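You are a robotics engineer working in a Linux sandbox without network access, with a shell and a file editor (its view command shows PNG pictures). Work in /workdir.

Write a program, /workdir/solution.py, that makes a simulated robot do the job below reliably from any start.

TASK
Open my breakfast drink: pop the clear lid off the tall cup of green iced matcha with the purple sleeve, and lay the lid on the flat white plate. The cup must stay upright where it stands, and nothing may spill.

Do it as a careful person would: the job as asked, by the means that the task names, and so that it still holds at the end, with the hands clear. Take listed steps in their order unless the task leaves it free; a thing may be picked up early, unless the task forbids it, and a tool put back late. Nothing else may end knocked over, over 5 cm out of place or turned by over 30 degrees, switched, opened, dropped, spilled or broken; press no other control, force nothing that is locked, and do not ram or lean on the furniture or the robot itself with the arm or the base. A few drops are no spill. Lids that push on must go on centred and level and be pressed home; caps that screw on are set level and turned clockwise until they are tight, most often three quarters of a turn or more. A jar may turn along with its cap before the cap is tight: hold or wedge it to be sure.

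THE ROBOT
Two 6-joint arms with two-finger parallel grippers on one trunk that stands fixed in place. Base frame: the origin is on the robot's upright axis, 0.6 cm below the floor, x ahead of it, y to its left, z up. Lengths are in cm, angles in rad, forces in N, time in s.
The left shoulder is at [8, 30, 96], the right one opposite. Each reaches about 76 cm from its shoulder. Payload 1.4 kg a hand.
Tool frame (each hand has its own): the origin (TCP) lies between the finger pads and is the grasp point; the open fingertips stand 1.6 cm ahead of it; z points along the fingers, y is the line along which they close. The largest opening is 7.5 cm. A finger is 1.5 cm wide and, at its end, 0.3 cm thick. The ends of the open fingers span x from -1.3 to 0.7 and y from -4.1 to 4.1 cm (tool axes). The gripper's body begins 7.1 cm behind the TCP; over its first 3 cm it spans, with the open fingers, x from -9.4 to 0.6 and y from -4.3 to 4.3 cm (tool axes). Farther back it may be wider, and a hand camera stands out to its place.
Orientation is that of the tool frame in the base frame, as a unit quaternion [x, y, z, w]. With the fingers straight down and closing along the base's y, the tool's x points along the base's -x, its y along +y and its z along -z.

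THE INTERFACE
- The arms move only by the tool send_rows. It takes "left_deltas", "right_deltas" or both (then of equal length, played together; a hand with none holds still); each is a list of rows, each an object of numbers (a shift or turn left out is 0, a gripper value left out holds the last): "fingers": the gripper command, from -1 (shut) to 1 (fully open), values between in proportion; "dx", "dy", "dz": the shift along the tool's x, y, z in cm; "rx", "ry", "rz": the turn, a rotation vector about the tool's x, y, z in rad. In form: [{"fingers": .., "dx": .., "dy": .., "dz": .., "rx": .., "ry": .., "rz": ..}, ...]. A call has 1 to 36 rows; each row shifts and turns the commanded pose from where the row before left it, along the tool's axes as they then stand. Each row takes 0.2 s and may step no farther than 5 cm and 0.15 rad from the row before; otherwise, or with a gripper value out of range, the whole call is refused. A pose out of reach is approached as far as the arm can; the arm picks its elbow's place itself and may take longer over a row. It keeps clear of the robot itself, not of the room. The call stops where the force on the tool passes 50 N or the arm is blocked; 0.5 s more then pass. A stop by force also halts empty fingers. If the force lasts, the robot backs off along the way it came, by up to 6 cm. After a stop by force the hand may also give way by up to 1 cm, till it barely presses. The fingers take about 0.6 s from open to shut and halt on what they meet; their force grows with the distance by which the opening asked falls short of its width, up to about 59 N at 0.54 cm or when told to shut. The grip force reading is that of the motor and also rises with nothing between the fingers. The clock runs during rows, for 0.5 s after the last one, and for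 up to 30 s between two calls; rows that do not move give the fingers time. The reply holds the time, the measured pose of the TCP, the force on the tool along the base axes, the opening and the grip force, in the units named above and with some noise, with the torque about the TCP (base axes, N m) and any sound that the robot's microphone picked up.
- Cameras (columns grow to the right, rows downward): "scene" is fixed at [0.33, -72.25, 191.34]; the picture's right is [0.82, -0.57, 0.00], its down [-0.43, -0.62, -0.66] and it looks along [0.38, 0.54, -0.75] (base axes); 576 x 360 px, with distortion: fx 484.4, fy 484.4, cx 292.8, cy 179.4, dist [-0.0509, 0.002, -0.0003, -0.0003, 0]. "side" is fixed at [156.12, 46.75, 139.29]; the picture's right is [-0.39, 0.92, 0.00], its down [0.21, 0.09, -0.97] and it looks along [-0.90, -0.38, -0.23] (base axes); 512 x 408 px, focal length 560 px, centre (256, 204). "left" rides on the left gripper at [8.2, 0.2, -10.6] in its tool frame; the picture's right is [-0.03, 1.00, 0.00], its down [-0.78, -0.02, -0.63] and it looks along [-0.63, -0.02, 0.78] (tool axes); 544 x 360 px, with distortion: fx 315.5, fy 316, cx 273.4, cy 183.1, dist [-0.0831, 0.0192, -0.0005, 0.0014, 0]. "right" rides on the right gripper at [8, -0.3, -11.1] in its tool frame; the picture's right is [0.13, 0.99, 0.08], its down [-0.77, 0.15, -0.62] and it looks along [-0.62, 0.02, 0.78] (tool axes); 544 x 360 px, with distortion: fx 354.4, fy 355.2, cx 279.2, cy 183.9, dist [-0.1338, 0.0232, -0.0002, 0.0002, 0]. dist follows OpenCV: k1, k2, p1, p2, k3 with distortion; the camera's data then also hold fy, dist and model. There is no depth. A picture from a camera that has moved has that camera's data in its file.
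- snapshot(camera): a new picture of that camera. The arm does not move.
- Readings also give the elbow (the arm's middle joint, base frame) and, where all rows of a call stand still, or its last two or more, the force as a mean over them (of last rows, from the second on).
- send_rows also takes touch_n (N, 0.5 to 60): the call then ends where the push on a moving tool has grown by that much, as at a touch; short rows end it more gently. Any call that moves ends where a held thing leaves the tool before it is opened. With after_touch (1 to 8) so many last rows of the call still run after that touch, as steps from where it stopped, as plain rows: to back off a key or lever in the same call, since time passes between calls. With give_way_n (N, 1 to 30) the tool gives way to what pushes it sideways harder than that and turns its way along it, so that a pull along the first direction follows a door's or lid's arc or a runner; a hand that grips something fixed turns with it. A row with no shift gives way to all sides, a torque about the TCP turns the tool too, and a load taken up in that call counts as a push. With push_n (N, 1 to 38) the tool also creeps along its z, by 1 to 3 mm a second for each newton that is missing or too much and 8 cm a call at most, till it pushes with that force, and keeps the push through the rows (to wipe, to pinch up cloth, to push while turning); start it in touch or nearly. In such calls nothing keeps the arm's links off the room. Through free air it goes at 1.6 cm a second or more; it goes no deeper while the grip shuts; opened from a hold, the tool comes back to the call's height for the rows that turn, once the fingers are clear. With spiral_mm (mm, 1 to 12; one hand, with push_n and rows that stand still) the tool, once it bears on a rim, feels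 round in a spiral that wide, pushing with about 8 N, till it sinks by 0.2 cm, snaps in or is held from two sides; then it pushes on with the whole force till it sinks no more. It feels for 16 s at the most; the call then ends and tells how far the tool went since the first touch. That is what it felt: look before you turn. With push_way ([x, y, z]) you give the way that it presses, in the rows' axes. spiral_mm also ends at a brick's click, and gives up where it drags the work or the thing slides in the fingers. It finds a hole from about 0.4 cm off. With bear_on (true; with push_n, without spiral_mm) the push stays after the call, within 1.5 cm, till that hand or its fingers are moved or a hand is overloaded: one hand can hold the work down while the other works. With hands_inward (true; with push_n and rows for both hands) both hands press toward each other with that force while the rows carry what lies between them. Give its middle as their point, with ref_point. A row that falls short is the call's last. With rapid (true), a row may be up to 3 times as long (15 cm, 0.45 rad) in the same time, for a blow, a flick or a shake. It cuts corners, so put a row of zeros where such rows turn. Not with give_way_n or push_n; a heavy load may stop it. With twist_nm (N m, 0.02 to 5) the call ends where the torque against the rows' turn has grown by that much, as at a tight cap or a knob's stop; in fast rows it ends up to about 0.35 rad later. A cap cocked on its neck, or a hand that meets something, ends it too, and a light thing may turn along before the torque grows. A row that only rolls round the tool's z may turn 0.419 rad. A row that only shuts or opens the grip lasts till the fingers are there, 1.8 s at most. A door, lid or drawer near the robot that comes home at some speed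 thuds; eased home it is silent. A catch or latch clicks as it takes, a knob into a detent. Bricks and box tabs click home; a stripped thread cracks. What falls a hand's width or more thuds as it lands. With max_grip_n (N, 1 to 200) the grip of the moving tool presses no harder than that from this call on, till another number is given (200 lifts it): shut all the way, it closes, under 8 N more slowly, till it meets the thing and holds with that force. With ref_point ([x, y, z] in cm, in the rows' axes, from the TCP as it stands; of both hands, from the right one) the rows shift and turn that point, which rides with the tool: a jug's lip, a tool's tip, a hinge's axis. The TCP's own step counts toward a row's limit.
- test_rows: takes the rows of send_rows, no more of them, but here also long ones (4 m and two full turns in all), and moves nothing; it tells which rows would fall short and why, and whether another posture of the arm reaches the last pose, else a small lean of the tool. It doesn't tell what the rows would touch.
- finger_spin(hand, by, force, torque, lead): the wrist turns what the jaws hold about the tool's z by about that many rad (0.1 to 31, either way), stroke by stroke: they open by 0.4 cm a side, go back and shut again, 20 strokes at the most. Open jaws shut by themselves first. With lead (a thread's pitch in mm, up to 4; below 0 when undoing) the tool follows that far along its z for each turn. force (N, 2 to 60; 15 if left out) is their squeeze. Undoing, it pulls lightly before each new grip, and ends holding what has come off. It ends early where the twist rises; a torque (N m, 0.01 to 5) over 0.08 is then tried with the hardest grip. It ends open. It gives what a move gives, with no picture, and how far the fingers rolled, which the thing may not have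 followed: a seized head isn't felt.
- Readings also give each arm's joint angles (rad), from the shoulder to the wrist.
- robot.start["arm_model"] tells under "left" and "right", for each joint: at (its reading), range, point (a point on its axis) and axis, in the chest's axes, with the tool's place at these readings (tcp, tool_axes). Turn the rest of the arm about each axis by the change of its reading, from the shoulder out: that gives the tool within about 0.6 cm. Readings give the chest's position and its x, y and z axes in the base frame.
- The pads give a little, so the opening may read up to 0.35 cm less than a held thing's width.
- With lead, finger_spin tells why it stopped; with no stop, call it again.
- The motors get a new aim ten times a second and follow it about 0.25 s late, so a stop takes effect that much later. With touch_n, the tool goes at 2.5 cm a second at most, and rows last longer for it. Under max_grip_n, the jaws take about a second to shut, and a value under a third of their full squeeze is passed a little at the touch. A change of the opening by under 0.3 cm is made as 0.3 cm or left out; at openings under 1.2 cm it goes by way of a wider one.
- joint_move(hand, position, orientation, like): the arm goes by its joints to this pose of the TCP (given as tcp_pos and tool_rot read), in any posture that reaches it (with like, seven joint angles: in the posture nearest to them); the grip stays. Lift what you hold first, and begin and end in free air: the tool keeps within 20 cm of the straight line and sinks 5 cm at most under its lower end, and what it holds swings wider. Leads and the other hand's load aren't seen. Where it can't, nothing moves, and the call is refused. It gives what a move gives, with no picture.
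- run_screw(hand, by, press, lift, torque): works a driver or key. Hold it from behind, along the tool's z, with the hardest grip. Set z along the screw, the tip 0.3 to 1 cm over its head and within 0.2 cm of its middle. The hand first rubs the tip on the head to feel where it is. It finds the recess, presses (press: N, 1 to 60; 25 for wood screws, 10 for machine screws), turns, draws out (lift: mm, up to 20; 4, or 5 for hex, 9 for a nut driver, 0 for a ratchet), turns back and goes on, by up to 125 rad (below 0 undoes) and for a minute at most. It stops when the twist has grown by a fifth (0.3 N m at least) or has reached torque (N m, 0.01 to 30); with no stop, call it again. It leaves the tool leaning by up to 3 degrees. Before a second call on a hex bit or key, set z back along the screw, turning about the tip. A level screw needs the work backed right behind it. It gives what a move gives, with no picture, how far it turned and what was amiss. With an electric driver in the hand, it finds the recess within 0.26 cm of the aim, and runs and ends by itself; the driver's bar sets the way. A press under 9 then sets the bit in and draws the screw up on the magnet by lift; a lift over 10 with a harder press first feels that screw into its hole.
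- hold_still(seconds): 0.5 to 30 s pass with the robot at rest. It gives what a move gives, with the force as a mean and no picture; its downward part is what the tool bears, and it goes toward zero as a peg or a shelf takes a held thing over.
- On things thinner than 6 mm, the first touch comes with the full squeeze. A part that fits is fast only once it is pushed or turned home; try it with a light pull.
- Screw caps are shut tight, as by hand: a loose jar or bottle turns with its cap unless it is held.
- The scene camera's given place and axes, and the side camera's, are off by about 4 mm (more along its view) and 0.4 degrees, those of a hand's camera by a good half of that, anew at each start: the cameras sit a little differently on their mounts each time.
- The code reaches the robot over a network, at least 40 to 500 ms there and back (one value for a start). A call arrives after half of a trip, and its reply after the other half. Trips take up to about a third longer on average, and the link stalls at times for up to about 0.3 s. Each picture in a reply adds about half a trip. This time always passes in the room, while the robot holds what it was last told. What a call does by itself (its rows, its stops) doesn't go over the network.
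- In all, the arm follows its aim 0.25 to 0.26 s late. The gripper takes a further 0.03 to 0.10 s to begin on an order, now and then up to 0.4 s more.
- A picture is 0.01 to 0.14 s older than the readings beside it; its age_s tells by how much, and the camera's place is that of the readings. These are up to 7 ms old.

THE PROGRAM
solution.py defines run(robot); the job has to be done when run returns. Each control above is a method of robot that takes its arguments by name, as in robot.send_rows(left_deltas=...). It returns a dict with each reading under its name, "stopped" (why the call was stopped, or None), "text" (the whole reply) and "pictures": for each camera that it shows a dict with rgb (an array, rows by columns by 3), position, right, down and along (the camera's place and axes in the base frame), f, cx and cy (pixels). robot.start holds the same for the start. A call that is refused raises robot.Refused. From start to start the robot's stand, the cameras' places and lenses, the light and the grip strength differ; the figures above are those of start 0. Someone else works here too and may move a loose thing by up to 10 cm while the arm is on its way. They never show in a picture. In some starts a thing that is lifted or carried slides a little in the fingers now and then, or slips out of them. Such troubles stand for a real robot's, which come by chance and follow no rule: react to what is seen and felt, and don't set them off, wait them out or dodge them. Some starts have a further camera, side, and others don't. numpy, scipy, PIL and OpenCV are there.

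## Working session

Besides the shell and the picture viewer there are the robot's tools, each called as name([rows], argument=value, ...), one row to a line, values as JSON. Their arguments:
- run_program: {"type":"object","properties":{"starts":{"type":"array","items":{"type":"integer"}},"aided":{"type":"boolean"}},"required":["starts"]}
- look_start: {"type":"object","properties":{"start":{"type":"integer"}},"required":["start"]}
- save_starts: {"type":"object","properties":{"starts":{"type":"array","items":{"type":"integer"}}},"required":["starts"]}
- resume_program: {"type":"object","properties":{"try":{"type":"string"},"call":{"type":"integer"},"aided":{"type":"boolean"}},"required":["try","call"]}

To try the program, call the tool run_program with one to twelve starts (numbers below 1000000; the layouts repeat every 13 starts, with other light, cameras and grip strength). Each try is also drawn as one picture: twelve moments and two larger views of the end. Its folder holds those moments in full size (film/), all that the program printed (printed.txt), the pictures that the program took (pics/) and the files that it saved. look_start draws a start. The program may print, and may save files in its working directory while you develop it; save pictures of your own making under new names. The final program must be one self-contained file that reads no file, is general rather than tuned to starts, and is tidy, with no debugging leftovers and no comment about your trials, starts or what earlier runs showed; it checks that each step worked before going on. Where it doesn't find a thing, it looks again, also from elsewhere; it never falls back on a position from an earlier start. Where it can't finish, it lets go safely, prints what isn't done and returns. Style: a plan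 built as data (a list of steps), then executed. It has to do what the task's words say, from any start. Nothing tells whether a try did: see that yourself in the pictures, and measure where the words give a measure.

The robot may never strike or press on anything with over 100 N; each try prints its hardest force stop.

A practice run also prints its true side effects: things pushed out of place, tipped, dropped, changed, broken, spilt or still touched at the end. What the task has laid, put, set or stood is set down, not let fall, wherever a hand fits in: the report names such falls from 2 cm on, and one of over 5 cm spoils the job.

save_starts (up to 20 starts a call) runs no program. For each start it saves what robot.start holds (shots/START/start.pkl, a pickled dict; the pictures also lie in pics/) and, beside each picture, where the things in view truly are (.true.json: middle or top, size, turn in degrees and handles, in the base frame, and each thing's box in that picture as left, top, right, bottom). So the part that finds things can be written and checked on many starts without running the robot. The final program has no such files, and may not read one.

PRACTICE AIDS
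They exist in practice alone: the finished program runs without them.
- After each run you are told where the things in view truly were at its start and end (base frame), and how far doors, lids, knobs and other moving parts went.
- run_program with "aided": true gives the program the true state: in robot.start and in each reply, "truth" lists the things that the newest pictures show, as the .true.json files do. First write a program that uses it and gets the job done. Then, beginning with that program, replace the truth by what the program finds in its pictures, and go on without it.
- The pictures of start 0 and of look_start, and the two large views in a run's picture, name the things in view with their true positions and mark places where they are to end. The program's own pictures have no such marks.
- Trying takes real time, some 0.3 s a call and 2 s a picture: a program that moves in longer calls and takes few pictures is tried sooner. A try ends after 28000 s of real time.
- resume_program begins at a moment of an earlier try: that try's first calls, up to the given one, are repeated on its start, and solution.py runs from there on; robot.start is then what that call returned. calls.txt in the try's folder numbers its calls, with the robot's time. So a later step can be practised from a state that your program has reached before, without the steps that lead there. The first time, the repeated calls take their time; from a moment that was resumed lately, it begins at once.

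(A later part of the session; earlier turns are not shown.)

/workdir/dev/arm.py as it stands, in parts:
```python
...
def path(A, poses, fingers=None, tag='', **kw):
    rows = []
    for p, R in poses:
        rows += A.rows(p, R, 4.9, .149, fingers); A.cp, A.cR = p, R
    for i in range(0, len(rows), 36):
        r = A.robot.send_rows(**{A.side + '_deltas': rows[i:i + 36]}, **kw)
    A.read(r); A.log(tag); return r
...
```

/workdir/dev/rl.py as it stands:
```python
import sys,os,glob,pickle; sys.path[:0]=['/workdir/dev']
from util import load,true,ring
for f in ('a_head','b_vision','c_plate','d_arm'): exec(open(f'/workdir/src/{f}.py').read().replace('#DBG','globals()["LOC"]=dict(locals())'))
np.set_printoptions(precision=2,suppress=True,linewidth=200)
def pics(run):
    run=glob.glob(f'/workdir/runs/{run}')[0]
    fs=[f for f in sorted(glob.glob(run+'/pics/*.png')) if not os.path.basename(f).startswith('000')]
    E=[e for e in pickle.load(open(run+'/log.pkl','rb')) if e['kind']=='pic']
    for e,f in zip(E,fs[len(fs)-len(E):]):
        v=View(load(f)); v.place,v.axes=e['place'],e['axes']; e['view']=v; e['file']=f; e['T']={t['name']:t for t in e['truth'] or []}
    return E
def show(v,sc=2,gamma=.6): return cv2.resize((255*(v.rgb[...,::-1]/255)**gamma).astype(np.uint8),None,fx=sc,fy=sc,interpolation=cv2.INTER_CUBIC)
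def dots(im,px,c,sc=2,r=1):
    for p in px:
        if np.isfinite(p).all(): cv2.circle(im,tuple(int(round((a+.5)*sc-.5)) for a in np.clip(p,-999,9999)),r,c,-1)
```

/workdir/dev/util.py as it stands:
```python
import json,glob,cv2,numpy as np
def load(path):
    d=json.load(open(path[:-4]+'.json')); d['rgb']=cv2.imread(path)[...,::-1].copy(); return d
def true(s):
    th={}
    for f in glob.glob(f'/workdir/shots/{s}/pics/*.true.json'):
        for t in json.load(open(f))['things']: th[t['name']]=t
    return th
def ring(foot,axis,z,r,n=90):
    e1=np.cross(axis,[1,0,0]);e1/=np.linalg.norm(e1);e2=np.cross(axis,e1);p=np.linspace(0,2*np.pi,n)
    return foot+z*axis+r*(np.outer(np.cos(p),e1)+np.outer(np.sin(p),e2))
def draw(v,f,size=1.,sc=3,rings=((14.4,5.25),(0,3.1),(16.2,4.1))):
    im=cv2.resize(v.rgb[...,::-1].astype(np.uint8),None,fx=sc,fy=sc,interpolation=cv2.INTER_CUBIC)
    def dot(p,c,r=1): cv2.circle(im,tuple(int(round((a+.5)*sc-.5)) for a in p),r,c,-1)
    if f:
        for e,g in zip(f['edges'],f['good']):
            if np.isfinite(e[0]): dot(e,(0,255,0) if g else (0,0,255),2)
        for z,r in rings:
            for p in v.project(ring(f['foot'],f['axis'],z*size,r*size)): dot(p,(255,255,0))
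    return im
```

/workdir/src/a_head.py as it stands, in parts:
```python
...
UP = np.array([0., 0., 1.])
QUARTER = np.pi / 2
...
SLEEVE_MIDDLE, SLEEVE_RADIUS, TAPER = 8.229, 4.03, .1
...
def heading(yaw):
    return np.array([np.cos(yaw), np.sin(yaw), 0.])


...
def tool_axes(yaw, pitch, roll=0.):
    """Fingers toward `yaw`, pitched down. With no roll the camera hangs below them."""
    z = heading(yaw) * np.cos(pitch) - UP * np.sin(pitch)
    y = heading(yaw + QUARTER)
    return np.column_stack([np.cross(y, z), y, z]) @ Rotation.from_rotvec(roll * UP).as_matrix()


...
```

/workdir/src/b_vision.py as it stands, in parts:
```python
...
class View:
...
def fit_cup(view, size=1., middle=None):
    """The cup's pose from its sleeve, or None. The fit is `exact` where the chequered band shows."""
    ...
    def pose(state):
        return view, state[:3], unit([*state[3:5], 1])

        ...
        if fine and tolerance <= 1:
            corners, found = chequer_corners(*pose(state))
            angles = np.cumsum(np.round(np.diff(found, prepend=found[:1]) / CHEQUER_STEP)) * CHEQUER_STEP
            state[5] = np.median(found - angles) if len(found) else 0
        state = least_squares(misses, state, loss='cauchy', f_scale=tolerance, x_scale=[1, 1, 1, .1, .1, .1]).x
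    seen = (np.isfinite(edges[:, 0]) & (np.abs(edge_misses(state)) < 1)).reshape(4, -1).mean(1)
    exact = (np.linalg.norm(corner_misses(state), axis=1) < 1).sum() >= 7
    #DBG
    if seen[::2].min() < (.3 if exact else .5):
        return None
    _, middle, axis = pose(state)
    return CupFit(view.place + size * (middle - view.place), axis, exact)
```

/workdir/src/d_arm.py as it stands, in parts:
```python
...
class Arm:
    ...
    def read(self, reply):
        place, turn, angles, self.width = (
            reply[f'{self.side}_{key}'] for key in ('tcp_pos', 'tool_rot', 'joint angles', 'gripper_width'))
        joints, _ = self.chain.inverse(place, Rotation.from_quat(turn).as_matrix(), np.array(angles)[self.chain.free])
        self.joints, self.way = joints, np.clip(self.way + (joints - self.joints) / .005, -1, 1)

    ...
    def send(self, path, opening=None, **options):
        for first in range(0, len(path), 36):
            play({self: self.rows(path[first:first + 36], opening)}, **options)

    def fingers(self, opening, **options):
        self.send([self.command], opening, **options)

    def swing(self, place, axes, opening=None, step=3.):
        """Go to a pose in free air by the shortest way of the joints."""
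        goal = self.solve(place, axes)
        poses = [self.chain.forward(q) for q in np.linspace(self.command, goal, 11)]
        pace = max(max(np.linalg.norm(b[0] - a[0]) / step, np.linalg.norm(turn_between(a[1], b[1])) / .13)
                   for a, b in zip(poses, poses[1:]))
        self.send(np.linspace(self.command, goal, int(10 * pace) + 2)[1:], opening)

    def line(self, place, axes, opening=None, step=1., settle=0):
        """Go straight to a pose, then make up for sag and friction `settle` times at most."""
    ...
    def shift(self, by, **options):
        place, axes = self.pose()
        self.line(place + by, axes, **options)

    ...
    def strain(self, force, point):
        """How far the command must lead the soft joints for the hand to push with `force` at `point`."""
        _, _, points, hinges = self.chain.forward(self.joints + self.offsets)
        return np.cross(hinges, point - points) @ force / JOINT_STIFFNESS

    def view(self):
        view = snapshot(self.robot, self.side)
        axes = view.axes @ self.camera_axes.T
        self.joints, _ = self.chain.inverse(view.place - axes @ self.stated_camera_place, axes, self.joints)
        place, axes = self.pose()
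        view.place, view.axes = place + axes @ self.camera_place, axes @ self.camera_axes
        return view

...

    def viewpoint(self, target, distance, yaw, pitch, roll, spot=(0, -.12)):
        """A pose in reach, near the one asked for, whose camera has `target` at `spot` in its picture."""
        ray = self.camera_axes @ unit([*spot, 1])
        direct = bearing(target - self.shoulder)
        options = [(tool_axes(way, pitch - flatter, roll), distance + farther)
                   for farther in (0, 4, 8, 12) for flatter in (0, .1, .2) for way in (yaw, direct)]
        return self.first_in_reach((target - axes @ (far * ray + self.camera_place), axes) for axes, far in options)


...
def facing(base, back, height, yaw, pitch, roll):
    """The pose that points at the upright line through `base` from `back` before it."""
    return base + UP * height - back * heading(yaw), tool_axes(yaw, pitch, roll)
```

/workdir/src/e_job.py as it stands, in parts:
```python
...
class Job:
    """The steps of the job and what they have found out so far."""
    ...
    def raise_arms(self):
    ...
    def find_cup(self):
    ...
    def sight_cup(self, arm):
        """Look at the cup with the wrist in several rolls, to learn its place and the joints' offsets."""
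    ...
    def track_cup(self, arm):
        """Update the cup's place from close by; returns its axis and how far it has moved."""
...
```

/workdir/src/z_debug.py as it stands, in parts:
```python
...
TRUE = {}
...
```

run_program(starts=[7,8,0,1,3,5], aided=true)

```text
start 7: the program ran to its end; ended at 128 s after 85 calls; force stops 0; side effects: none; picture: runs/018_start7/film.png
truly, at the start (base frame, cm): iced matcha cup middle [55.8, -17.3, 96.7], turned 85.0 degrees; side plate middle [50.9, 7.5, 90.4], turned 85.0 degrees; cereal bowl middle [54.1, -59.3, 92.5], turned 118.0 degrees; pudding lid middle [63.0, -42.4, 96.5], turned 100.0 degrees; chia pudding cup middle [63.0, -42.4, 93.0], turned 100.0 degrees; towel drawer middle [55.4, 42.8, 72.5], slid to 0.0 (shut 0.0, open 37.0); sip lid middle [55.8, -17.3, 104.3], turned 85.0 degrees; white rose middle [73.1, 23.0, 92.3], turned 51.0 degrees; white rose middle [71.8, 30.0, 91.0], turned 98.0 degrees
truly, at the end (base frame, cm): iced matcha cup middle [55.8, -17.3, 96.7], turned 86.0 degrees; sip lid middle [46.1, 10.0, 91.7], turned 103.0 degrees; side plate middle [50.9, 7.5, 90.4], turned 85.0 degrees; pudding lid middle [63.0, -42.4, 96.5], turned 100.0 degrees; chia pudding cup middle [63.0, -42.4, 93.0], turned 100.0 degrees; glass vase middle [70.4, -19.6, 101.3], turned 49.0 degrees; teaspoon middle [75.1, -37.0, 90.1], turned 114.0 degrees; cutlery drawer middle [50.9, -12.5, 72.5], slid to 0.0 (shut 0.0, open 37.0); cereal bowl middle [54.1, -59.3, 92.5], turned 118.0 degrees; paper straw middle [74.7, -7.1, 89.7], turned -176.0 degrees; white rose middle [73.1, 23.0, 92.3], turned 51.0 degrees; clear flower sleeve middle [78.7, 24.2, 91.8], its own corners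 [[82.9, 11.5, 90.8], [91.8, 35.1, 94.1], [67.4, 37.1, 92.6], [72.4, 12.3, 90.6]], 87% lying open; white rose middle [76.5, 22.5, 92.3], turned 115.0 degrees
truly, parts that move: towel drawer slides from 0 (shut) to 370 (open) mm: 0 at the start, 0 to 0 on the way, 0 at the end; cutlery drawer slides from 0 (shut) to 370 (open) mm: 0 at the start, 0 to 0 on the way, 0 at the end
size 0.975 res 0.8; p0.80 p0.73 size 0.976 res 0.8; hold 6.67; [5.05 5.06 4.94 z0.2 w0.84]; pull 9 True [0.5 0.5 6.6] 0.63 6.67; p0.74 p0.48 w 0.63; p0.66 l0.32 Could not check the lid: the lid is not on the plate.
Not done: check the lid.

start 8: the program ran to its end; ended at 285 s after 162 calls; force stops 0; side effects: drink was pushed out of place; drink was moved or tipped; picture: runs/018_start8/film.png
truly, at the start (base frame, cm): iced matcha cup middle [59.9, -9.9, 100.5], turned 94.0 degrees; side plate middle [51.0, 15.0, 93.9], turned 94.0 degrees; towel drawer middle [50.2, 52.3, 75.1], slid to 0.0 (shut 0.0, open 38.8); cereal bowl middle [63.8, -58.0, 96.1], turned 138.0 degrees; white rose middle [71.6, 34.5, 95.6], turned 65.0 degrees
truly, at the end (base frame, cm): iced matcha cup middle [66.1, -4.6, 100.5], turned 108.0 degrees; sip lid middle [66.1, -4.6, 108.4], turned 108.0 degrees; side plate middle [51.0, 15.0, 93.9], turned 94.0 degrees; paper straw middle [75.6, -1.2, 93.1], turned -127.0 degrees; glass vase middle [76.0, -15.4, 105.7], turned 65.0 degrees; green cap middle [87.9, 1.8, 102.0], turned 51.0 degrees; flower food bottle middle [87.9, 1.8, 97.5], turned 51.0 degrees; pudding lid middle [71.3, -34.7, 100.3], turned 109.0 degrees; chia pudding cup middle [71.3, -34.7, 96.6], turned 109.0 degrees; cutlery drawer middle [54.2, -5.7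, 75.1], slid to 0.0 (shut 0.0, open 38.8); clear flower sleeve middle [77.2, 36.6, 95.1], its own corners [[83.6, 24.3, 93.8], [89.1, 50.2, 97.4], [64.2, 48.5, 96.3], [72.7, 23.3, 94.0]], 88% lying open; cereal bowl middle [63.8, -58.0, 96.1], turned 138.0 degrees
truly, parts that move: towel drawer slides from 0 (shut) to 388 (open) mm: 0 at the start, 0 to 0 on the way, 0 at the end; cutlery drawer slides from 0 (shut) to 388 (open) mm: 0 at the start, 0 to 0 on the way, 0 at the end
size 1.014 res 0.5; p0.20 p0.49 p0.76 size 1.017 res 0.8; Could not hold the cup: stopped in row 1 (right hand): the held thing left the tool; the commanded pose is now the measured one.
size 1.014 res 0.2; p0.20 p0.48 p0.75 size 1.015 res 0.7; Could not hold the cup: stopped in row 1 (right hand): the held thing left the tool; the commanded pose is now the measured one.
size 1.013 res 0.5; p0.20 p0.48 p0.74 size 1.018 res 0.5; Could not hold the cup: stopped in row 1 (right hand): the held thing left the tool; the commanded pose is now the measured one.
size 1.013 res 0.9; p0.20 p0.48 p0.73 size 1.016 res 0.8; Could not hold the cup: stopped in row 1 (right hand): the held thing left the tool; the commanded pose is now the measured one.
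size 1.013 res 6.0; Could not sight the cup from the left: the views of the cup do not agree.
Not done: sight the cup from the left, find the plate, sight the cup from the right, hold the cup, pinch the rim, pop the lid off, carry the lid over the plate, lay the lid on the plate, let go of the cup, check the cup, check the lid.

start 0: the program ran to its end; ended at 423 s after 229 calls; force stops 0; side effects: none; picture: runs/018_start0/film.png
truly, at the start (base frame, cm): iced matcha cup middle [62.8, -18.2, 99.5], turned 86.0 degrees; cutlery drawer middle [57.8, -13.4, 74.7], slid to 0.0 (shut 0.0, open 38.0); side plate middle [57.5, 7.2, 92.9], turned 86.0 degrees; towel drawer middle [61.7, 43.5, 74.7], slid to 0.0 (shut 0.0, open 38.0); sip lid middle [62.8, -18.2, 107.3], turned 86.0 degrees
truly, at the end (base frame, cm): iced matcha cup middle [62.7, -18.3, 99.5], turned 82.0 degrees; sip lid middle [62.7, -18.3, 107.3], turned 82.0 degrees; side plate middle [57.5, 7.2, 92.9], turned 86.0 degrees; pudding lid middle [70.6, -43.8, 99.3], turned 101.0 degrees; chia pudding cup middle [70.6, -43.8, 95.7], turned 101.0 degrees; glass vase middle [85.5, -26.3, 104.0], turned 38.0 degrees; cutlery drawer middle [57.8, -13.4, 74.7], slid to 0.0 (shut 0.0, open 38.0); paper straw middle [81.2, -10.4, 92.2], turned -151.0 degrees; teaspoon middle [84.3, -41.9, 92.6], turned 153.0 degrees; cereal bowl middle [59.8, -58.4, 95.6], turned 82.0 degrees; green cap middle [93.3, -9.4, 101.0], turned 155.0 degrees; flower food bottle middle [93.3, -9.4, 96.6], turned 155.0 degrees
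truly, parts that move: cutlery drawer slides from 0 (shut) to 380 (open) mm: 0 at the start, 0 to 0 on the way, 0 at the end; towel drawer slides from 0 (shut) to 380 (open) mm: 0 at the start, 0 to 0 on the way, 0 at the end
size 1.000 res 0.7; p0.80 p0.77 size 1.002 res 0.7; hold 6.54; Could not pinch the rim: the cup has moved.
size 1.003 res 0.9; p0.81 p0.77 size 1.003 res 0.6; hold 6.48; Could not pinch the rim: the cup has moved.
size 1.003 res 0.6; p0.80 p0.77 size 1.002 res 0.7; hold 6.6; Could not pinch the rim: the cup has moved.
size 1.004 res 0.3; p0.80 p0.78 size 1.005 res 0.7; hold 6.57; Could not pinch the rim: the cup has moved.
size 1.006 res 0.3; p0.80 p0.77 size 1.005 res 0.6; hold 6.6; Could not pinch the rim: the cup has moved.
Not done: pinch the rim, pop the lid off, carry the lid over the plate, lay the lid on the plate, let go of the cup, check the cup, check the lid.

start 1: the program ran to its end; ended at 134 s after 86 calls; force stops 0; side effects: spilled 3 ml or g; something was spilt; drink/cap was dropped, not set down; picture: runs/018_start1/film.png
truly, at the start (base frame, cm): iced matcha cup middle [59.2, -17.2, 99.9], turned 87.0 degrees; side plate middle [53.5, 8.1, 93.3], turned 87.0 degrees; cereal bowl middle [53.4, -66.5, 95.9], turned 63.0 degrees; towel drawer middle [57.0, 44.5, 75.0], slid to 0.0 (shut 0.0, open 38.0); pudding lid middle [67.5, -42.6, 99.7], turned 102.0 degrees; chia pudding cup middle [67.5, -42.6, 96.0], turned 102.0 degrees; white rose middle [75.2, 24.6, 95.3], turned 93.0 degrees
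truly, at the end (base frame, cm): iced matcha cup middle [61.3, -14.9, 99.9], turned 77.0 degrees; sip lid middle [59.0, -16.0, 108.3], turned -16.0 degrees; pudding lid middle [67.5, -42.6, 99.7], turned 102.0 degrees; chia pudding cup middle [67.5, -42.6, 96.0], turned 102.0 degrees; glass vase middle [77.2, -21.9, 103.9], turned 103.0 degrees; paper straw middle [69.5, -5.4, 92.6], turned -168.0 degrees; cutlery drawer middle [54.1, -12.4, 75.0], slid to 0.0 (shut 0.0, open 38.0); teaspoon middle [80.8, -37.8, 93.1], turned -173.0 degrees; side plate middle [53.5, 8.1, 93.3], turned 87.0 degrees; cereal bowl middle [53.4, -66.5, 95.9], turned 63.0 degrees
truly, parts that move: towel drawer slides from 0 (shut) to 380 (open) mm: 0 at the start, 0 to 0 on the way, 0 at the end; cutlery drawer slides from 0 (shut) to 380 (open) mm: 0 at the start, 0 to 0 on the way, 0 at the end
size 1.010 res 0.7; p0.76 p0.64 size 1.001 res 0.8; hold 6.45; [5.18 5.16 5.45 z-0.0 w0.57]; [5.33 5.34 5.37 z-0.0 w0.57]; [5.25 5.20 5.28 z-0.2 w0.57]; [5.16 5.16 5.32 z-0.1 w0.57]; Could not pop the lid off: stopped in row 2 (right hand): the held thing left the tool; the commanded pose is now the measured one.
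Not done: pop the lid off, carry the lid over the plate, lay the lid on the plate, let go of the cup, check the cup, check the lid.

start 3: the program ran to its end; ended at 138 s after 105 calls; force stops 0; side effects: none; picture: runs/018_start3/film.png
truly, at the start (base frame, cm): iced matcha cup middle [58.0, -12.1, 100.7], turned 90.0 degrees; side plate middle [50.9, 13.4, 94.0], turned 90.0 degrees; cereal bowl middle [56.0, -55.8, 96.5], turned 86.0 degrees; towel drawer middle [52.8, 50.6, 75.4], slid to 0.0 (shut 0.0, open 38.8); white rose middle [72.8, 31.3, 95.8], turned 61.0 degrees; pudding lid middle [67.6, -37.7, 100.5], turned 105.0 degrees
truly, at the end (base frame, cm): iced matcha cup middle [58.0, -12.2, 100.7], turned 90.0 degrees; sip lid middle [49.1, 14.4, 94.7], turned 119.0 degrees; side plate middle [50.9, 13.4, 94.0], turned 90.0 degrees; pudding lid middle [67.6, -37.7, 100.5], turned 105.0 degrees; chia pudding cup middle [67.6, -37.7, 96.8], turned 105.0 degrees; glass vase middle [77.0, -15.8, 105.2], turned 58.0 degrees; cutlery drawer middle [52.5, -7.5, 75.4], slid to 0.0 (shut 0.0, open 38.8); paper straw middle [70.8, 4.4, 93.3], turned -178.0 degrees; cereal bowl middle [56.0, -55.8, 96.5], turned 86.0 degrees; teaspoon middle [82.8, -34.9, 93.7], turned 107.0 degrees; white rose middle [72.8, 31.3, 95.8], turned 61.0 degrees; clear flower sleeve middle [78.7, 33.1, 95.3], its own corners [[84.3, 20.3, 94.2], [91.5, 45.9, 97.2], [65.3, 45.4, 96.3], [73.3, 20.0, 94.2]], 89% lying open
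truly, parts that move: towel drawer slides from 0 (shut) to 388 (open) mm: 0 at the start, 0 to 0 on the way, 0 at the end; cutlery drawer slides from 0 (shut) to 388 (open) mm: 0 at the start, 0 to 0 on the way, 0 at the end
size 1.016 res 0.5; p0.77 p0.72 size 1.016 res 0.7; hold 6.74; [5.25 5.21 5.24 z-0.1 w0.6]; [5.12 5.17 5.23 z0.0 w0.62]; [5.11 5.10 5.02 z-0.0 w0.88]; [5.08 5.08 5.11 z-0.2 w0.74]; pull 9 True [ 0.4  0.4 11.1] 0.64 6.72; p0.72 p0.46 w 0.62; p0.63 l0.82 Done: the lid lies on the plate and the cup stands upright.

start 5: the program ran to its end; ended at 241 s after 104 calls; force stops 0; side effects: none; picture: runs/018_start5/film.png
truly, at the start (base frame, cm): iced matcha cup middle [67.2, -3.3, 100.5], turned 93.0 degrees; side plate middle [58.7, 21.7, 93.9], turned 93.0 degrees; towel drawer middle [58.4, 58.8, 75.3], slid to 0.0 (shut 0.0, open 38.6); cutlery drawer middle [61.5, 1.0, 75.3], slid to 0.0 (shut 0.0, open 38.6)
truly, at the end (base frame, cm): iced matcha cup middle [67.2, -3.3, 100.5], turned 93.0 degrees; sip lid middle [67.2, -3.3, 108.4], turned 93.0 degrees; side plate middle [58.7, 21.7, 93.9], turned 93.0 degrees; paper straw middle [77.3, 8.9, 93.1], turned 156.0 degrees; glass vase middle [82.8, -6.3, 105.0], turned 95.0 degrees; cutlery drawer middle [61.5, 1.0, 75.3], slid to 0.0 (shut 0.0, open 38.6); pudding lid middle [78.2, -28.1, 100.3], turned 108.0 degrees; chia pudding cup middle [78.2, -28.1, 96.6], turned 108.0 degrees; teaspoon middle [89.4, -24.4, 93.5], turned 151.0 degrees
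truly, parts that move: towel drawer slides from 0 (shut) to 386 (open) mm: 0 at the start, 0 to 0 on the way, 0 at the end; cutlery drawer slides from 0 (shut) to 386 (open) mm: 0 at the start, 0 to 0 on the way, 0 at the end
size 1.017 res 1.0; p0.79 p0.77 Could not sight the cup from the right: the right hand gets no clear view of the cup.
size 1.016 res 0.9; p0.79 p0.78 Could not sight the cup from the right: the right hand gets no clear view of the cup.
size 1.016 res 0.9; p0.77 p0.78 Could not sight the cup from the right: the right hand gets no clear view of the cup.
size 1.015 res 0.8; p0.79 p0.78 Could not sight the cup from the right: the right hand gets no clear view of the cup.
size 1.016 res 0.8; p0.79 p0.76 Could not sight the cup from the right: the right hand gets no clear view of the cup.
Not done: sight the cup from the right, hold the cup, pinch the rim, pop the lid off, carry the lid over the plate, lay the lid on the plate, let go of the cup, check the cup, check the lid.
```

```bash
cd /workdir; ls runs/018_start1/film | head -20; grep -E "hold_cup|pop_lid|clear_h" runs/018_start1/dbg.txt | cut -c1-150 | tail -42 | awk '{$3="";print}' | sed 's/  */ /g'
```

```text
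00_0s.png
01_12s.png
02_30s.png
03_36s.png
04_54s.png
05_66s.png
06_80s.png
07_91s.png
08_102s.png
09_108s.png
10_123s.png
11_134s.png
53.9 r p[ 49.84 -25.46 101.64] e[0.04 0.18 0.44] pit20 F[ 0. -0. 2.] w7.48 g0.1
pic 11 hold_cup/track_cup cup[59.2,-17.2,99.9]t0 lid[59.2,-17.2,107.7]t0 pl[53.5,8.1,93.3]t0
56.9 r p[ 52.54 -23.43 100.02] e[-0.47 -0.08 -0.15] pit20 F[-4. -1. -2.] w7.48 g0.0
pic 12 hold_cup/track_cup cup[59.2,-17.2,99.9]t0 lid[59.2,-17.2,107.7]t0 pl[53.5,8.1,93.3]t0
60.0 r p[ 55.55 -20.94 97.74] e[-0.31 -0.13 -0.07] pit20 F[-4. -1. 0.] w7.48 g0.0
61.2 r p[ 55.58 -20.93 97.78] e[-0.21 -0.16 0.03] pit20 F[-3. -1. 0.] w7.48 g0.2
62.3 r p[ 55.74 -20.89 98.06] e[ 0.05 -0.15 0.41] pit19 F[ 0. -1. 2.] w7.48 g0.0
pic 13 hold_cup/track_cup cup[59.2,-17.2,99.9]t0 lid[59.2,-17.2,107.7]t0 pl[53.5,8.1,93.3]t0
64.5 r p[ 56.23 -20.29 97.66] e[-0.06 -0.29 0.53] pit20 F[-9. -2. 2.] w7.48 g0.1
65.7 r p[ 56.46 -20.2 97.67] e[-0.03 -0.35 0.54] pit20 F[-5. -2. 1.] w7.48 g0.1
67.3 r p[ 57.5 -19.16 97.64] e[-0.06 -0.25 0.61] pit20 F[-6. -2. 1.] w7.48 g0.0
68.5 r p[ 57.55 -19.16 97.62] e[-0.06 -0.2 0.57] pit20 F[-4. -0. 0.] w7.48 g0.1
70.0 r p[ 57.57 -19.19 97.65] e[-0.04 -0.22 0.59] pit20 F[ 1. -3. 2.] w6.45 g28.1
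pic 14 hold_cup cup[59.5,-17.0,99.9]t1 lid[59.5,-17.0,107.7]t1 pl[53.5,8.1,93.3]t0
108.2 r p[ 57.63 -19.23 97.56] e[ 0.3 -0.16 1.33] pit20 F[-3. -1. 2.] w6.25 g29.1
109.5 l p[ 54.4 -13.15 108. ] e[ 0.12 0.3 -0.32] pit-1 F[-5. 4. 0.] w0.57 g49.7
109.5 r p[ 57.62 -19.27 97.52] e[ 0.54 -0.11 1.95] pit20 F[-2. 0. 4.] w6.25 g29.2
110.9 l p[ 54.37 -13.13 108.08] e[ 0.15 0.26 -1.64] pit-1 F[-2. 1. -0.] w0.57 g50.3
110.9 r p[ 57.62 -19.29 97.49] e[ 0.79 -0.05 2.57] pit20 F[-0. -1. 4.] w6.25 g28.8
112.2 l p[ 54.39 -13.13 108.15] e[ 0.26 0.17 -2.97] pit-1 F[-2. 1. -1.] w0.57 g49.4
112.2 r p[ 57.61 -19.29 97.43] e[1.05 0.04 3.16] pit21 F[-4. -1. 6.] w6.25 g28.9
113.5 l p[ 54.44 -13.05 108.24] e[ 0.42 0.13 -4.27] pit-1 F[-2. 1. -5.] w0.57 g49.9
113.5 r p[ 57.6 -19.29 97.41] e[1.32 0.12 3.77] pit21 F[-4. -1. 4.] w6.25 g29.3
115.0 l p[ 54.39 -13.11 108.22] e[ 0.52 -0.08 -5.67] pit-1 F[-2. 2. -3.] w0.57 g49.8
115.0 r p[ 57.61 -19.32 97.37] e[1.62 0.18 4.38] pit21 F[-0. -1. 8.] w6.25 g28.5
116.3 l p[ 54.39 -13.07 108.29] e[ 0.7 -0.22 -6.98] pit-1 F[-2. 3. -4.] w0.57 g49.9
116.3 r p[ 57.62 -19.33 97.38] e[1.94 0.26 5. ] pit21 F[-0. -1. 7.] w6.25 g28.7
117.6 l p[ 54.36 -13.09 108.4 ] e[ 0.89 -0.44 -8.24] pit-1 F[-2. 2. -5.] w0.57 g49.6
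117.6 r p[ 57.62 -19.34 97.35] e[2.25 0.33 5.59] pit21 F[-3. -1. 7.] w6.25 g28.7
119.0 l p[ 54.38 -13.08 108.48] e[ 1.15 -0.68 -9.52] pit-2 F[ 0. 1. -6.] w0.57 g49.6
119.0 r p[ 57.61 -19.37 97.3 ] e[2.56 0.39 6.15] pit21 F[-2. -1. 10.] w6.25 g28.1
120.3 l p[ 54.39 -13.07 108.55] e[ 1.43 -0.94 -10.8 ] pit-2 F[-2. 4. -8.] w0.57 g49.7
120.3 r p[ 57.61 -19.38 97.26] e[2.9 0.47 6.72] pit21 F[-2. -2. 10.] w6.25 g28.4
123.0 l p[ 53.2 -11.77 119.93] e[ 0.53 0.07 -0.76] pit-20 F[-0. 0. 0.] w0.57 g49.9 ['heard: pop', 'stopped in row 2 (right hand): the held
123.0 r p[ 57.87 -19.57 97.22] e[3.51 0.37 7.27] pit22 F[-3. 1. 1.] w1.03 g0.0 ['heard: pop', 'stopped in row 2 (right hand): the held thin
124.3 l p[ 53.18 -11.79 119.95] e[-0.02 -0.02 0.02] pit-20 F[ 0. 0. -0.] w2.97 g0.0
125.9 l p[ 51.36 -9.86 118.98] e[ 0.19 -0.28 -0.53] pit-19 F[ 5. -5. 0.] w2.97 g0.1
128.0 l p[ 47.89 -6.32 126.2 ] e[ 0.14 -0.33 -0.01] pit-20 F[ 3. -3. 1.] w2.97 g0.0
129.8 r p[ 57.79 -19.55 97.13] e[-0.08 0.02 -0.09] pit22 F[-1. 1. 0.] w7.5 g0.1
131.2 r p[ 55.59 -21.3 97.32] e[0.23 0.21 0.09] pit21 F[5. 1. 1.] w7.5 g0.1
133.4 r p[ 51.35 -24.49 103.45] e[-0.06 0. -0.96] pit23 F[-0. 1. -2.] w7.5 g0.1
```

View /workdir/runs/018_start1/film.png

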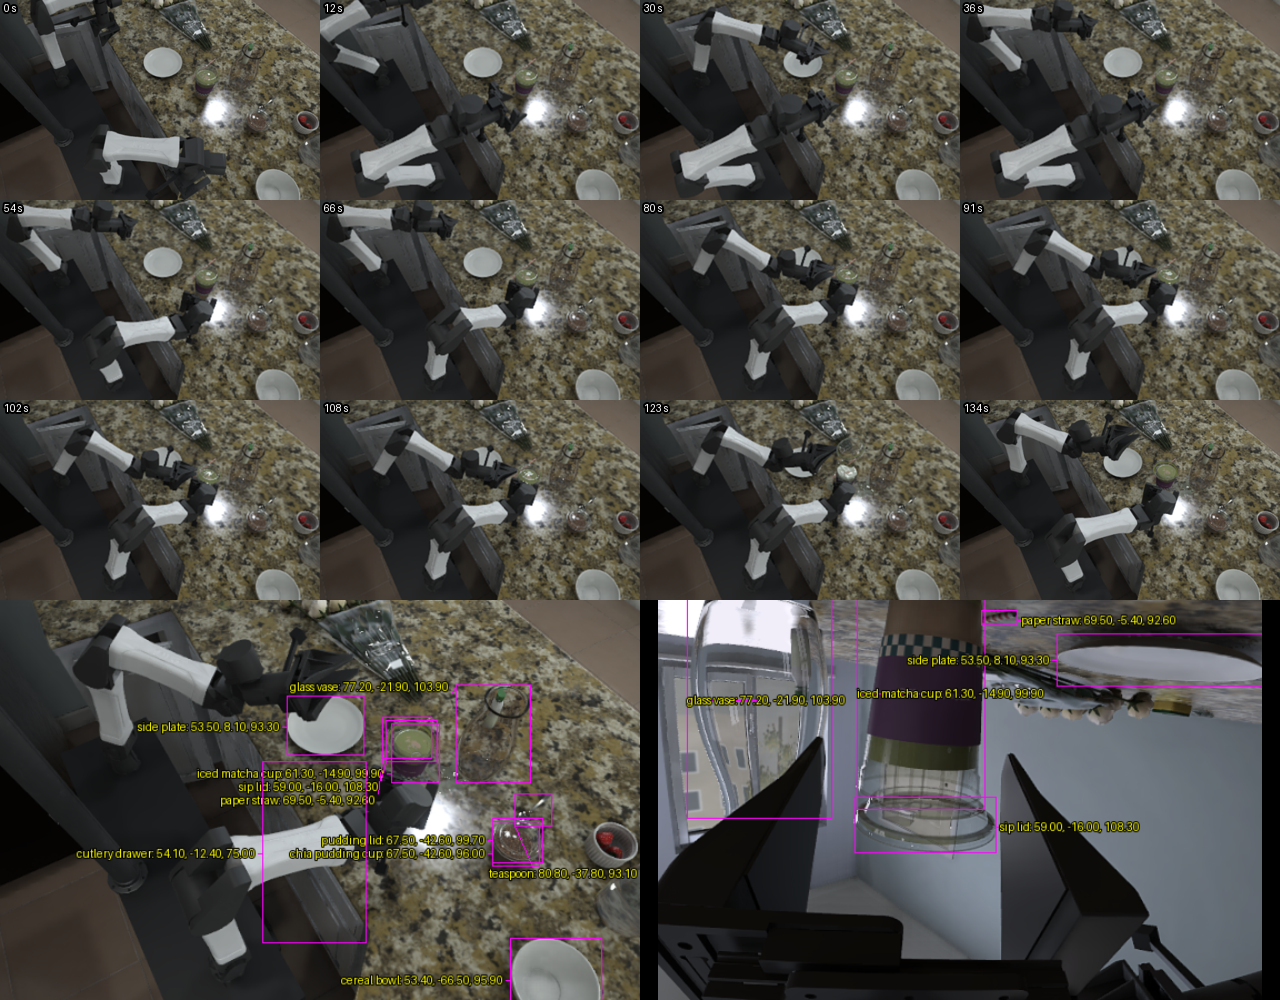

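```bash
cd /workdir; python3 - <<'E'
import cv2,numpy as np
def z(f,x0,y0,w,h,sc):
    im=cv2.imread(f)[y0:y0+h,x0:x0+w]; im=(255*(im/255.)**.45).astype(np.uint8)
    return cv2.resize(im,(600,500),interpolation=cv2.INTER_CUBIC)
print(cv2.imread('runs/018_start1/film/08_102s.png').shape)
a=z('runs/018_start1/film/08_102s.png',250,70,180,150,3)
b=z('shots/17/pics/000_scene.png',110,110,240,200,3)
cv2.imwrite('v/a.png',np.hstack([a,b]))
E
ls runs | tr '\n' ' '; grep -h "hold" runs/01[2-7]*/printed.txt | grep -o "hold [0-9.]*" | tr '\n' ' '; grep -E "hold_cup" runs/018_start8/dbg.txt | head -14 | tail -5| cut -c1-150
```

```text
(400, 640, 3)
002_start13 003_start13 004_start13 005_start13 006_start13 006_start2 006_start4 006_start7 006_start8 006_start9 007_start13 008_start13 009_start13 009_start2 010_start13 011_start13 012_start13 013_start13 013_start2 013_start7 014_start2 015_start2 016_start2 017_start2 017_start4 017_start7 017_start9 018_start0 018_start1 018_start3 018_start5 018_start7 018_start8 hold 7.2 hold 7.14 hold 7.3 hold 7.03 hold 6.56 hold 6.61 hold 6.88 hold 6.57 hold 6.64 53.9 r hold_cup p[ 57.44 -11.51  98.15] e[-0.18 -0.21  0.23] pit20 F[-8. -2. -2.] w7.47 g0.1 
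54.7 r hold_cup p[ 57.53 -11.32  98.3 ] e[-0.17 -0.14  0.27] pit20 F[-7. -2.  1.] w7.47 g0.1 
56.8 r hold_cup p[ 57.37 -11.52  97.87] e[-0.33 -0.34 -0.17] pit21 F[-4. -1. -1.] w2.64 g0.6 ['stopped in row 1 (right hand): the held thing left the 
110.5 r hold_cup p[ 52.11 -17.17 102.39] e[0.08 0.16 0.52] pit19 F[1. 2. 2.] w7.5 g0.0 
  pic 24 right hold_cup/track_cup cup[61.4,-8.5,100.5]t0 lid[61.4,-8.5,108.4]t0 pl[51.0,15.0,93.9]t0
```

View /workdir/v/a.png

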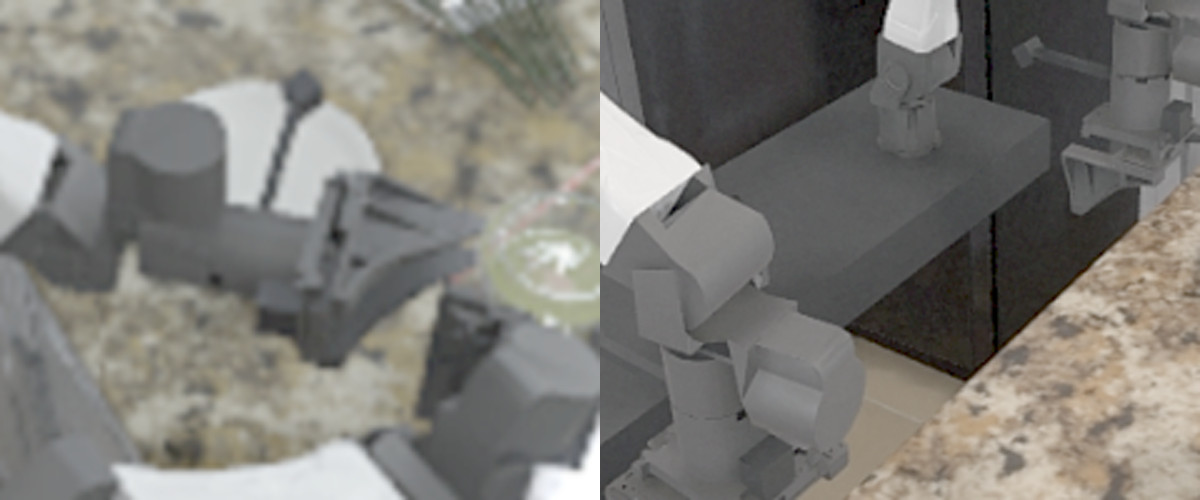

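```bash
cd /workdir; cat > dev/t33.py <<'E'
exec(open('/workdir/dev/rl.py').read())
for run in sorted(glob.glob('/workdir/runs/018_start*')):
    n=0
    for i,e in enumerate(pics(os.path.basename(run))):
        if e['where']=='hold_cup' and n<1:
            n+=1;f=fit_cup(e['view'],1,e['cup']+SLEEVE_MIDDLE*UP)
            print(run[-7:],i,f and (f.middle-SLEEVE_MIDDLE*f.axis-e['cup'],np.degrees(f.axis[:2]),f.exact),LOC['seen'])
E
python3 dev/t33.py; grep -A1 "pinch_rim/rim" runs/018_start0/dbg.txt | head -8 | cut -c1-150;  grep -A1 "right sight" runs/018_start5/dbg.txt | head -12 | cut -c1-100; grep -E "lay_lid|carry" runs/018_start7/dbg.txt | cut -c1-140 | tail -14
```

```text
  pic 15 left pinch_rim/rim/track_cup cup[62.9,-18.2,99.5]t0 lid[62.9,-18.2,107.3]t0 pl[57.5,7.2,92.9]t0
     cup [ 62.81 -18.8   92.28] lean[ 0.5 -0.4] True
--
  pic 30 left pinch_rim/rim/track_cup cup[62.9,-18.3,99.5]t0 lid[62.9,-18.3,107.3]t0 pl[57.5,7.2,92.9]t0
     cup [ 62.81 -18.95  92.24] lean[ 0.4 -0.6] True
--
  pic 45 left pinch_rim/rim/track_cup cup[62.8,-18.3,99.5]t0 lid[62.8,-18.3,107.3]t0 pl[57.5,7.2,92.9]t0
     cup [ 62.81 -18.77  92.21] lean[ 0.5 -0.5] True
  pic 8 right sight_cup/look_at_cup cup[67.2,-3.3,100.5]t0 lid[67.2,-3.3,108.4]t0 pl[58.7,21.7,93.9]
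     cup [66.69 -2.76 97.72] lean[-5.1 -4. ] True
--
  pic 9 right sight_cup/look_at_cup cup[67.2,-3.3,100.5]t0 lid[67.2,-3.3,108.4]t0 pl[58.7,21.7,93.9]
     cup None
--
  pic 17 right sight_cup/look_at_cup cup[67.2,-3.3,100.5]t0 lid[67.2,-3.3,108.4]t0 pl[58.7,21.7,93.9
     cup [65.23 -4.22 93.57] lean[-0.  -0.3] True
--
  pic 18 right sight_cup/look_at_cup cup[67.2,-3.3,100.5]t0 lid[67.2,-3.3,108.4]t0 pl[58.7,21.7,93.9
     cup None
--
99.5 l carry_lid/look_at_plate p[ 41.04  18.63 111.2 ] e[ 0.22 -0.16  0.35] pit23 F[ 1. -1. -0.] w0.63 g53.2 
  pic 18 left carry_lid/look_at_plate cup[55.8,-17.3,96.7]t0 lid[46.8,17.7,108.4]t37 pl[50.9,7.5,90.4]t0
102.4 l carry_lid p[ 45.72  10.48 102.63] e[0.17 0.21 0.43] pit8 F[-3.  3.  2.] w0.63 g53.2 
  pic 19 left carry_lid cup[55.8,-17.3,96.7]t0 lid[51.8,8.0,101.2]t23 pl[50.9,7.5,90.4]t0
103.9 l lay_lid p[45.61 10.44 99.56] e[0.06 0.17 0.35] pit9 F[-1.  2.  4.] w0.63 g52.9 
106.0 l lay_lid p[45.64 10.26 96.15] e[0.16 0.01 0.27] pit9 F[0. 0. 3.] w0.63 g52.7 
107.4 l lay_lid p[45.22 10.65 94.74] e[ 0.3  -0.01  0.28] pit12 F[ 2. -1. -2.] w0.63 g52.3 
108.8 l lay_lid p[44.9  10.68 94.89] e[ 0.43 -0.07  1.04] pit13 F[0. 3. 1.] w0.63 g52.5 
110.4 l lay_lid p[44.87 10.68 94.77] e[ 0.77 -0.26  2.68] pit13 F[-2.  2.  5.] w0.63 g53.2 
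  pic 20 left lay_lid cup[55.8,-17.3,96.7]t0 lid[51.0,8.2,93.0]t26 pl[50.9,7.5,90.4]t0
111.8 l lay_lid/let_go p[44.48 10.98 93.05] e[0.38 0.05 0.96] pit18 F[0. 1. 3.] w1.54 g0.0 
113.8 l lay_lid/let_go p[41.72 12.21 94.28] e[ 0.28 -0.1   0.17] pit19 F[ 2. -0. -2.] w1.54 g0.0 
115.7 l lay_lid/let_go p[ 37.05  14.48 100.87] e[-0.07  0.06 -0.46] pit20 F[ 2.  0. -4.] w1.54 g0.1 Traceback (most recent call last):
  File "/workdir/dev/t33.py", line 7, in <module>
    print(run[-7:],i,f and (f.middle-SLEEVE_MIDDLE*f.axis-e['cup'],np.degrees(f.axis[:2]),f.exact),LOC['seen'])
                                                                                                   ^^^
NameError: name 'LOC' is not defined
```

```bash
cd /workdir; python3 - <<'E'
exec(open('/workdir/dev/rl.py').read())
ims=[]
for run,i in (('018_start5',9),('018_start1',14),('018_start7',14),('018_start3',14),('018_start1',13),('018_start7',20)):
    e=pics(run)[i]; LOC={}; f=fit_cup(e['view']); print(run,i,e['where'],f and f.exact,LOC.get('seen'))
    ims.append(cv2.resize(show(e['view'],1),(480,318)))
cv2.imwrite('v/a.png',np.vstack([np.hstack(ims[:3]),np.hstack(ims[3:])]))
E
```

```text
018_start5 9 sight_cup/look_at_cup None [0.88 0.33 0.25 0.5 ]
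018_start1 14 hold_cup None None
018_start7 14 hold_cup None None
018_start3 14 hold_cup None [1.   0.08 0.   0.04]
018_start1 13 hold_cup/track_cup True [0.88 0.   1.   0.92]
018_start7 20 lay_lid None [0.42 0.   0.79 0.88]
```

View /workdir/v/a.png

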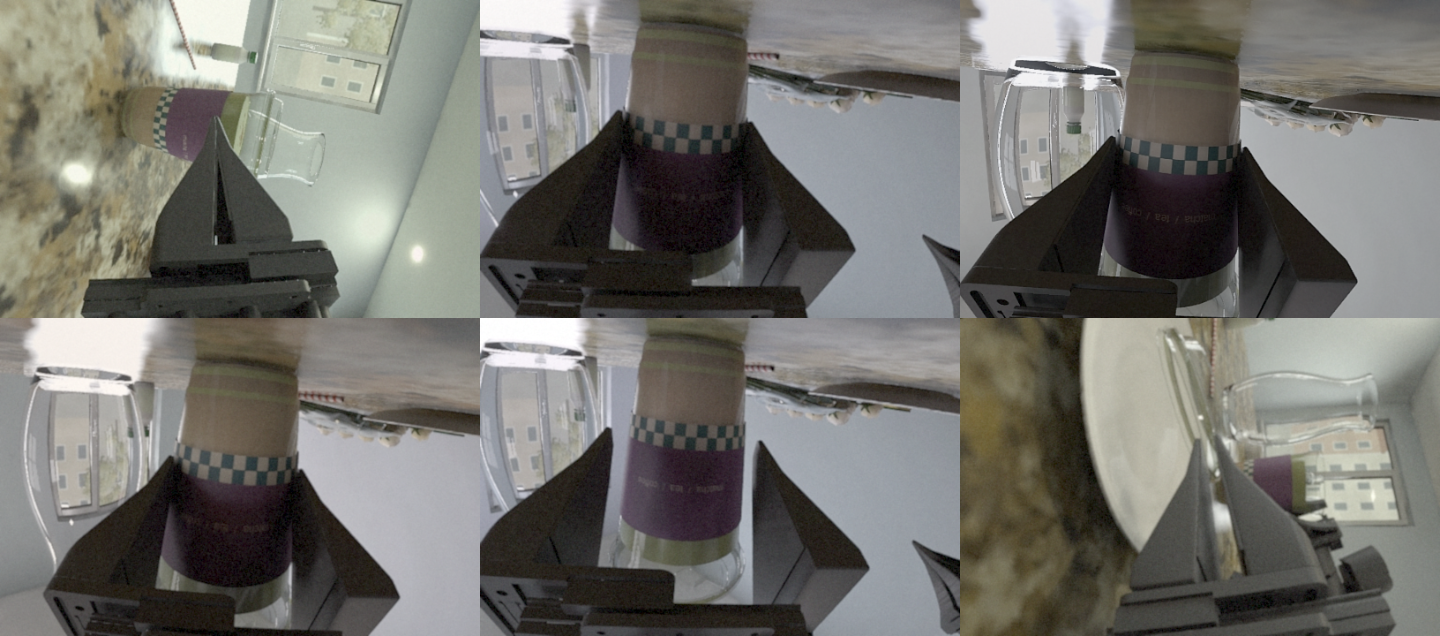

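```bash
cd /workdir/src; sed -i 's/spot=(0, -.12)/spot=(0, -.26)/' d_arm.py; sed -i 's/(.3 if exact else .5)/(.2 if exact else .5)/' b_vision.py
cat > x_hold.py <<'E'
def run(robot):
    j = Job(robot); j.raise_arms(); j.find_cup(); j.sight_cup(j.right)
    arm, yaw, pitch = j.right, j.hold_yaw, .35
    height = 1.8 - (tool_axes(yaw, pitch) @ arm.camera_place)[2]
    arm.swing(*facing(j.cup, 13, 9, yaw, pitch, 0), opening=7.5)
    for stage in ((9, 8), (5.5, height)):
        j.track_cup(arm); arm.line(*facing(j.cup, *stage, yaw, pitch, 0), step=.7, settle=2 * (stage[0] < 6))
    j.track_cup(arm)
    def cam(): p, A = arm.pose(); return (p + A @ arm.camera_place)[2] - j.cup[2]
    c0 = arm.command; hs = []
    for k in range(1, 9):
        arm.send([c0 + k * .6 * arm.strain(-UP, arm.pose()[0])]); hs.append(cam())
    print('\ncam', np.round(hs, 2), 'h', round(height, 1)); arm.send([c0])
    arm.line(*facing(j.cup, 5.5, height, yaw, pitch, 0), settle=2); j.track_cup(arm)
    arm.line(*facing(j.cup, 4.2, height, yaw, pitch, 0), settle=2)
    t0 = np.array(TRUE['iced matcha cup']['centre']); F = np.array([heading(yaw), heading(yaw + QUARTER), UP])
    def rel(): return (F @ (arm.pose()[0] - j.cup)).round(2)
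    def moved(): arm.view(); return (F @ (TRUE['iced matcha cup']['centre'] - t0))[:2].round(1)
    for B in (3.2, 2.8, 2.4, 2.0, 1.6):
        arm.line(*facing(j.cup, B, height, yaw, pitch, 0), step=.4, settle=1); r, m = rel(), moved()
        try:
            arm.fingers(6, max_grip_n=5); w0 = arm.width
            arm.fingers(w0 - .7, max_grip_n=30); w1 = arm.width; m1 = moved()
            print(B, r, m, w0, w1, m1)
        except Trouble as t: print(t)
        arm.fingers(7.5)
    arm.shift(-3 * heading(yaw), step=.5); print(moved(), TRUE['iced matcha cup']['tilt'])
E
./mk "e_job.py x_hold.py"
```

```text
(no output)
```

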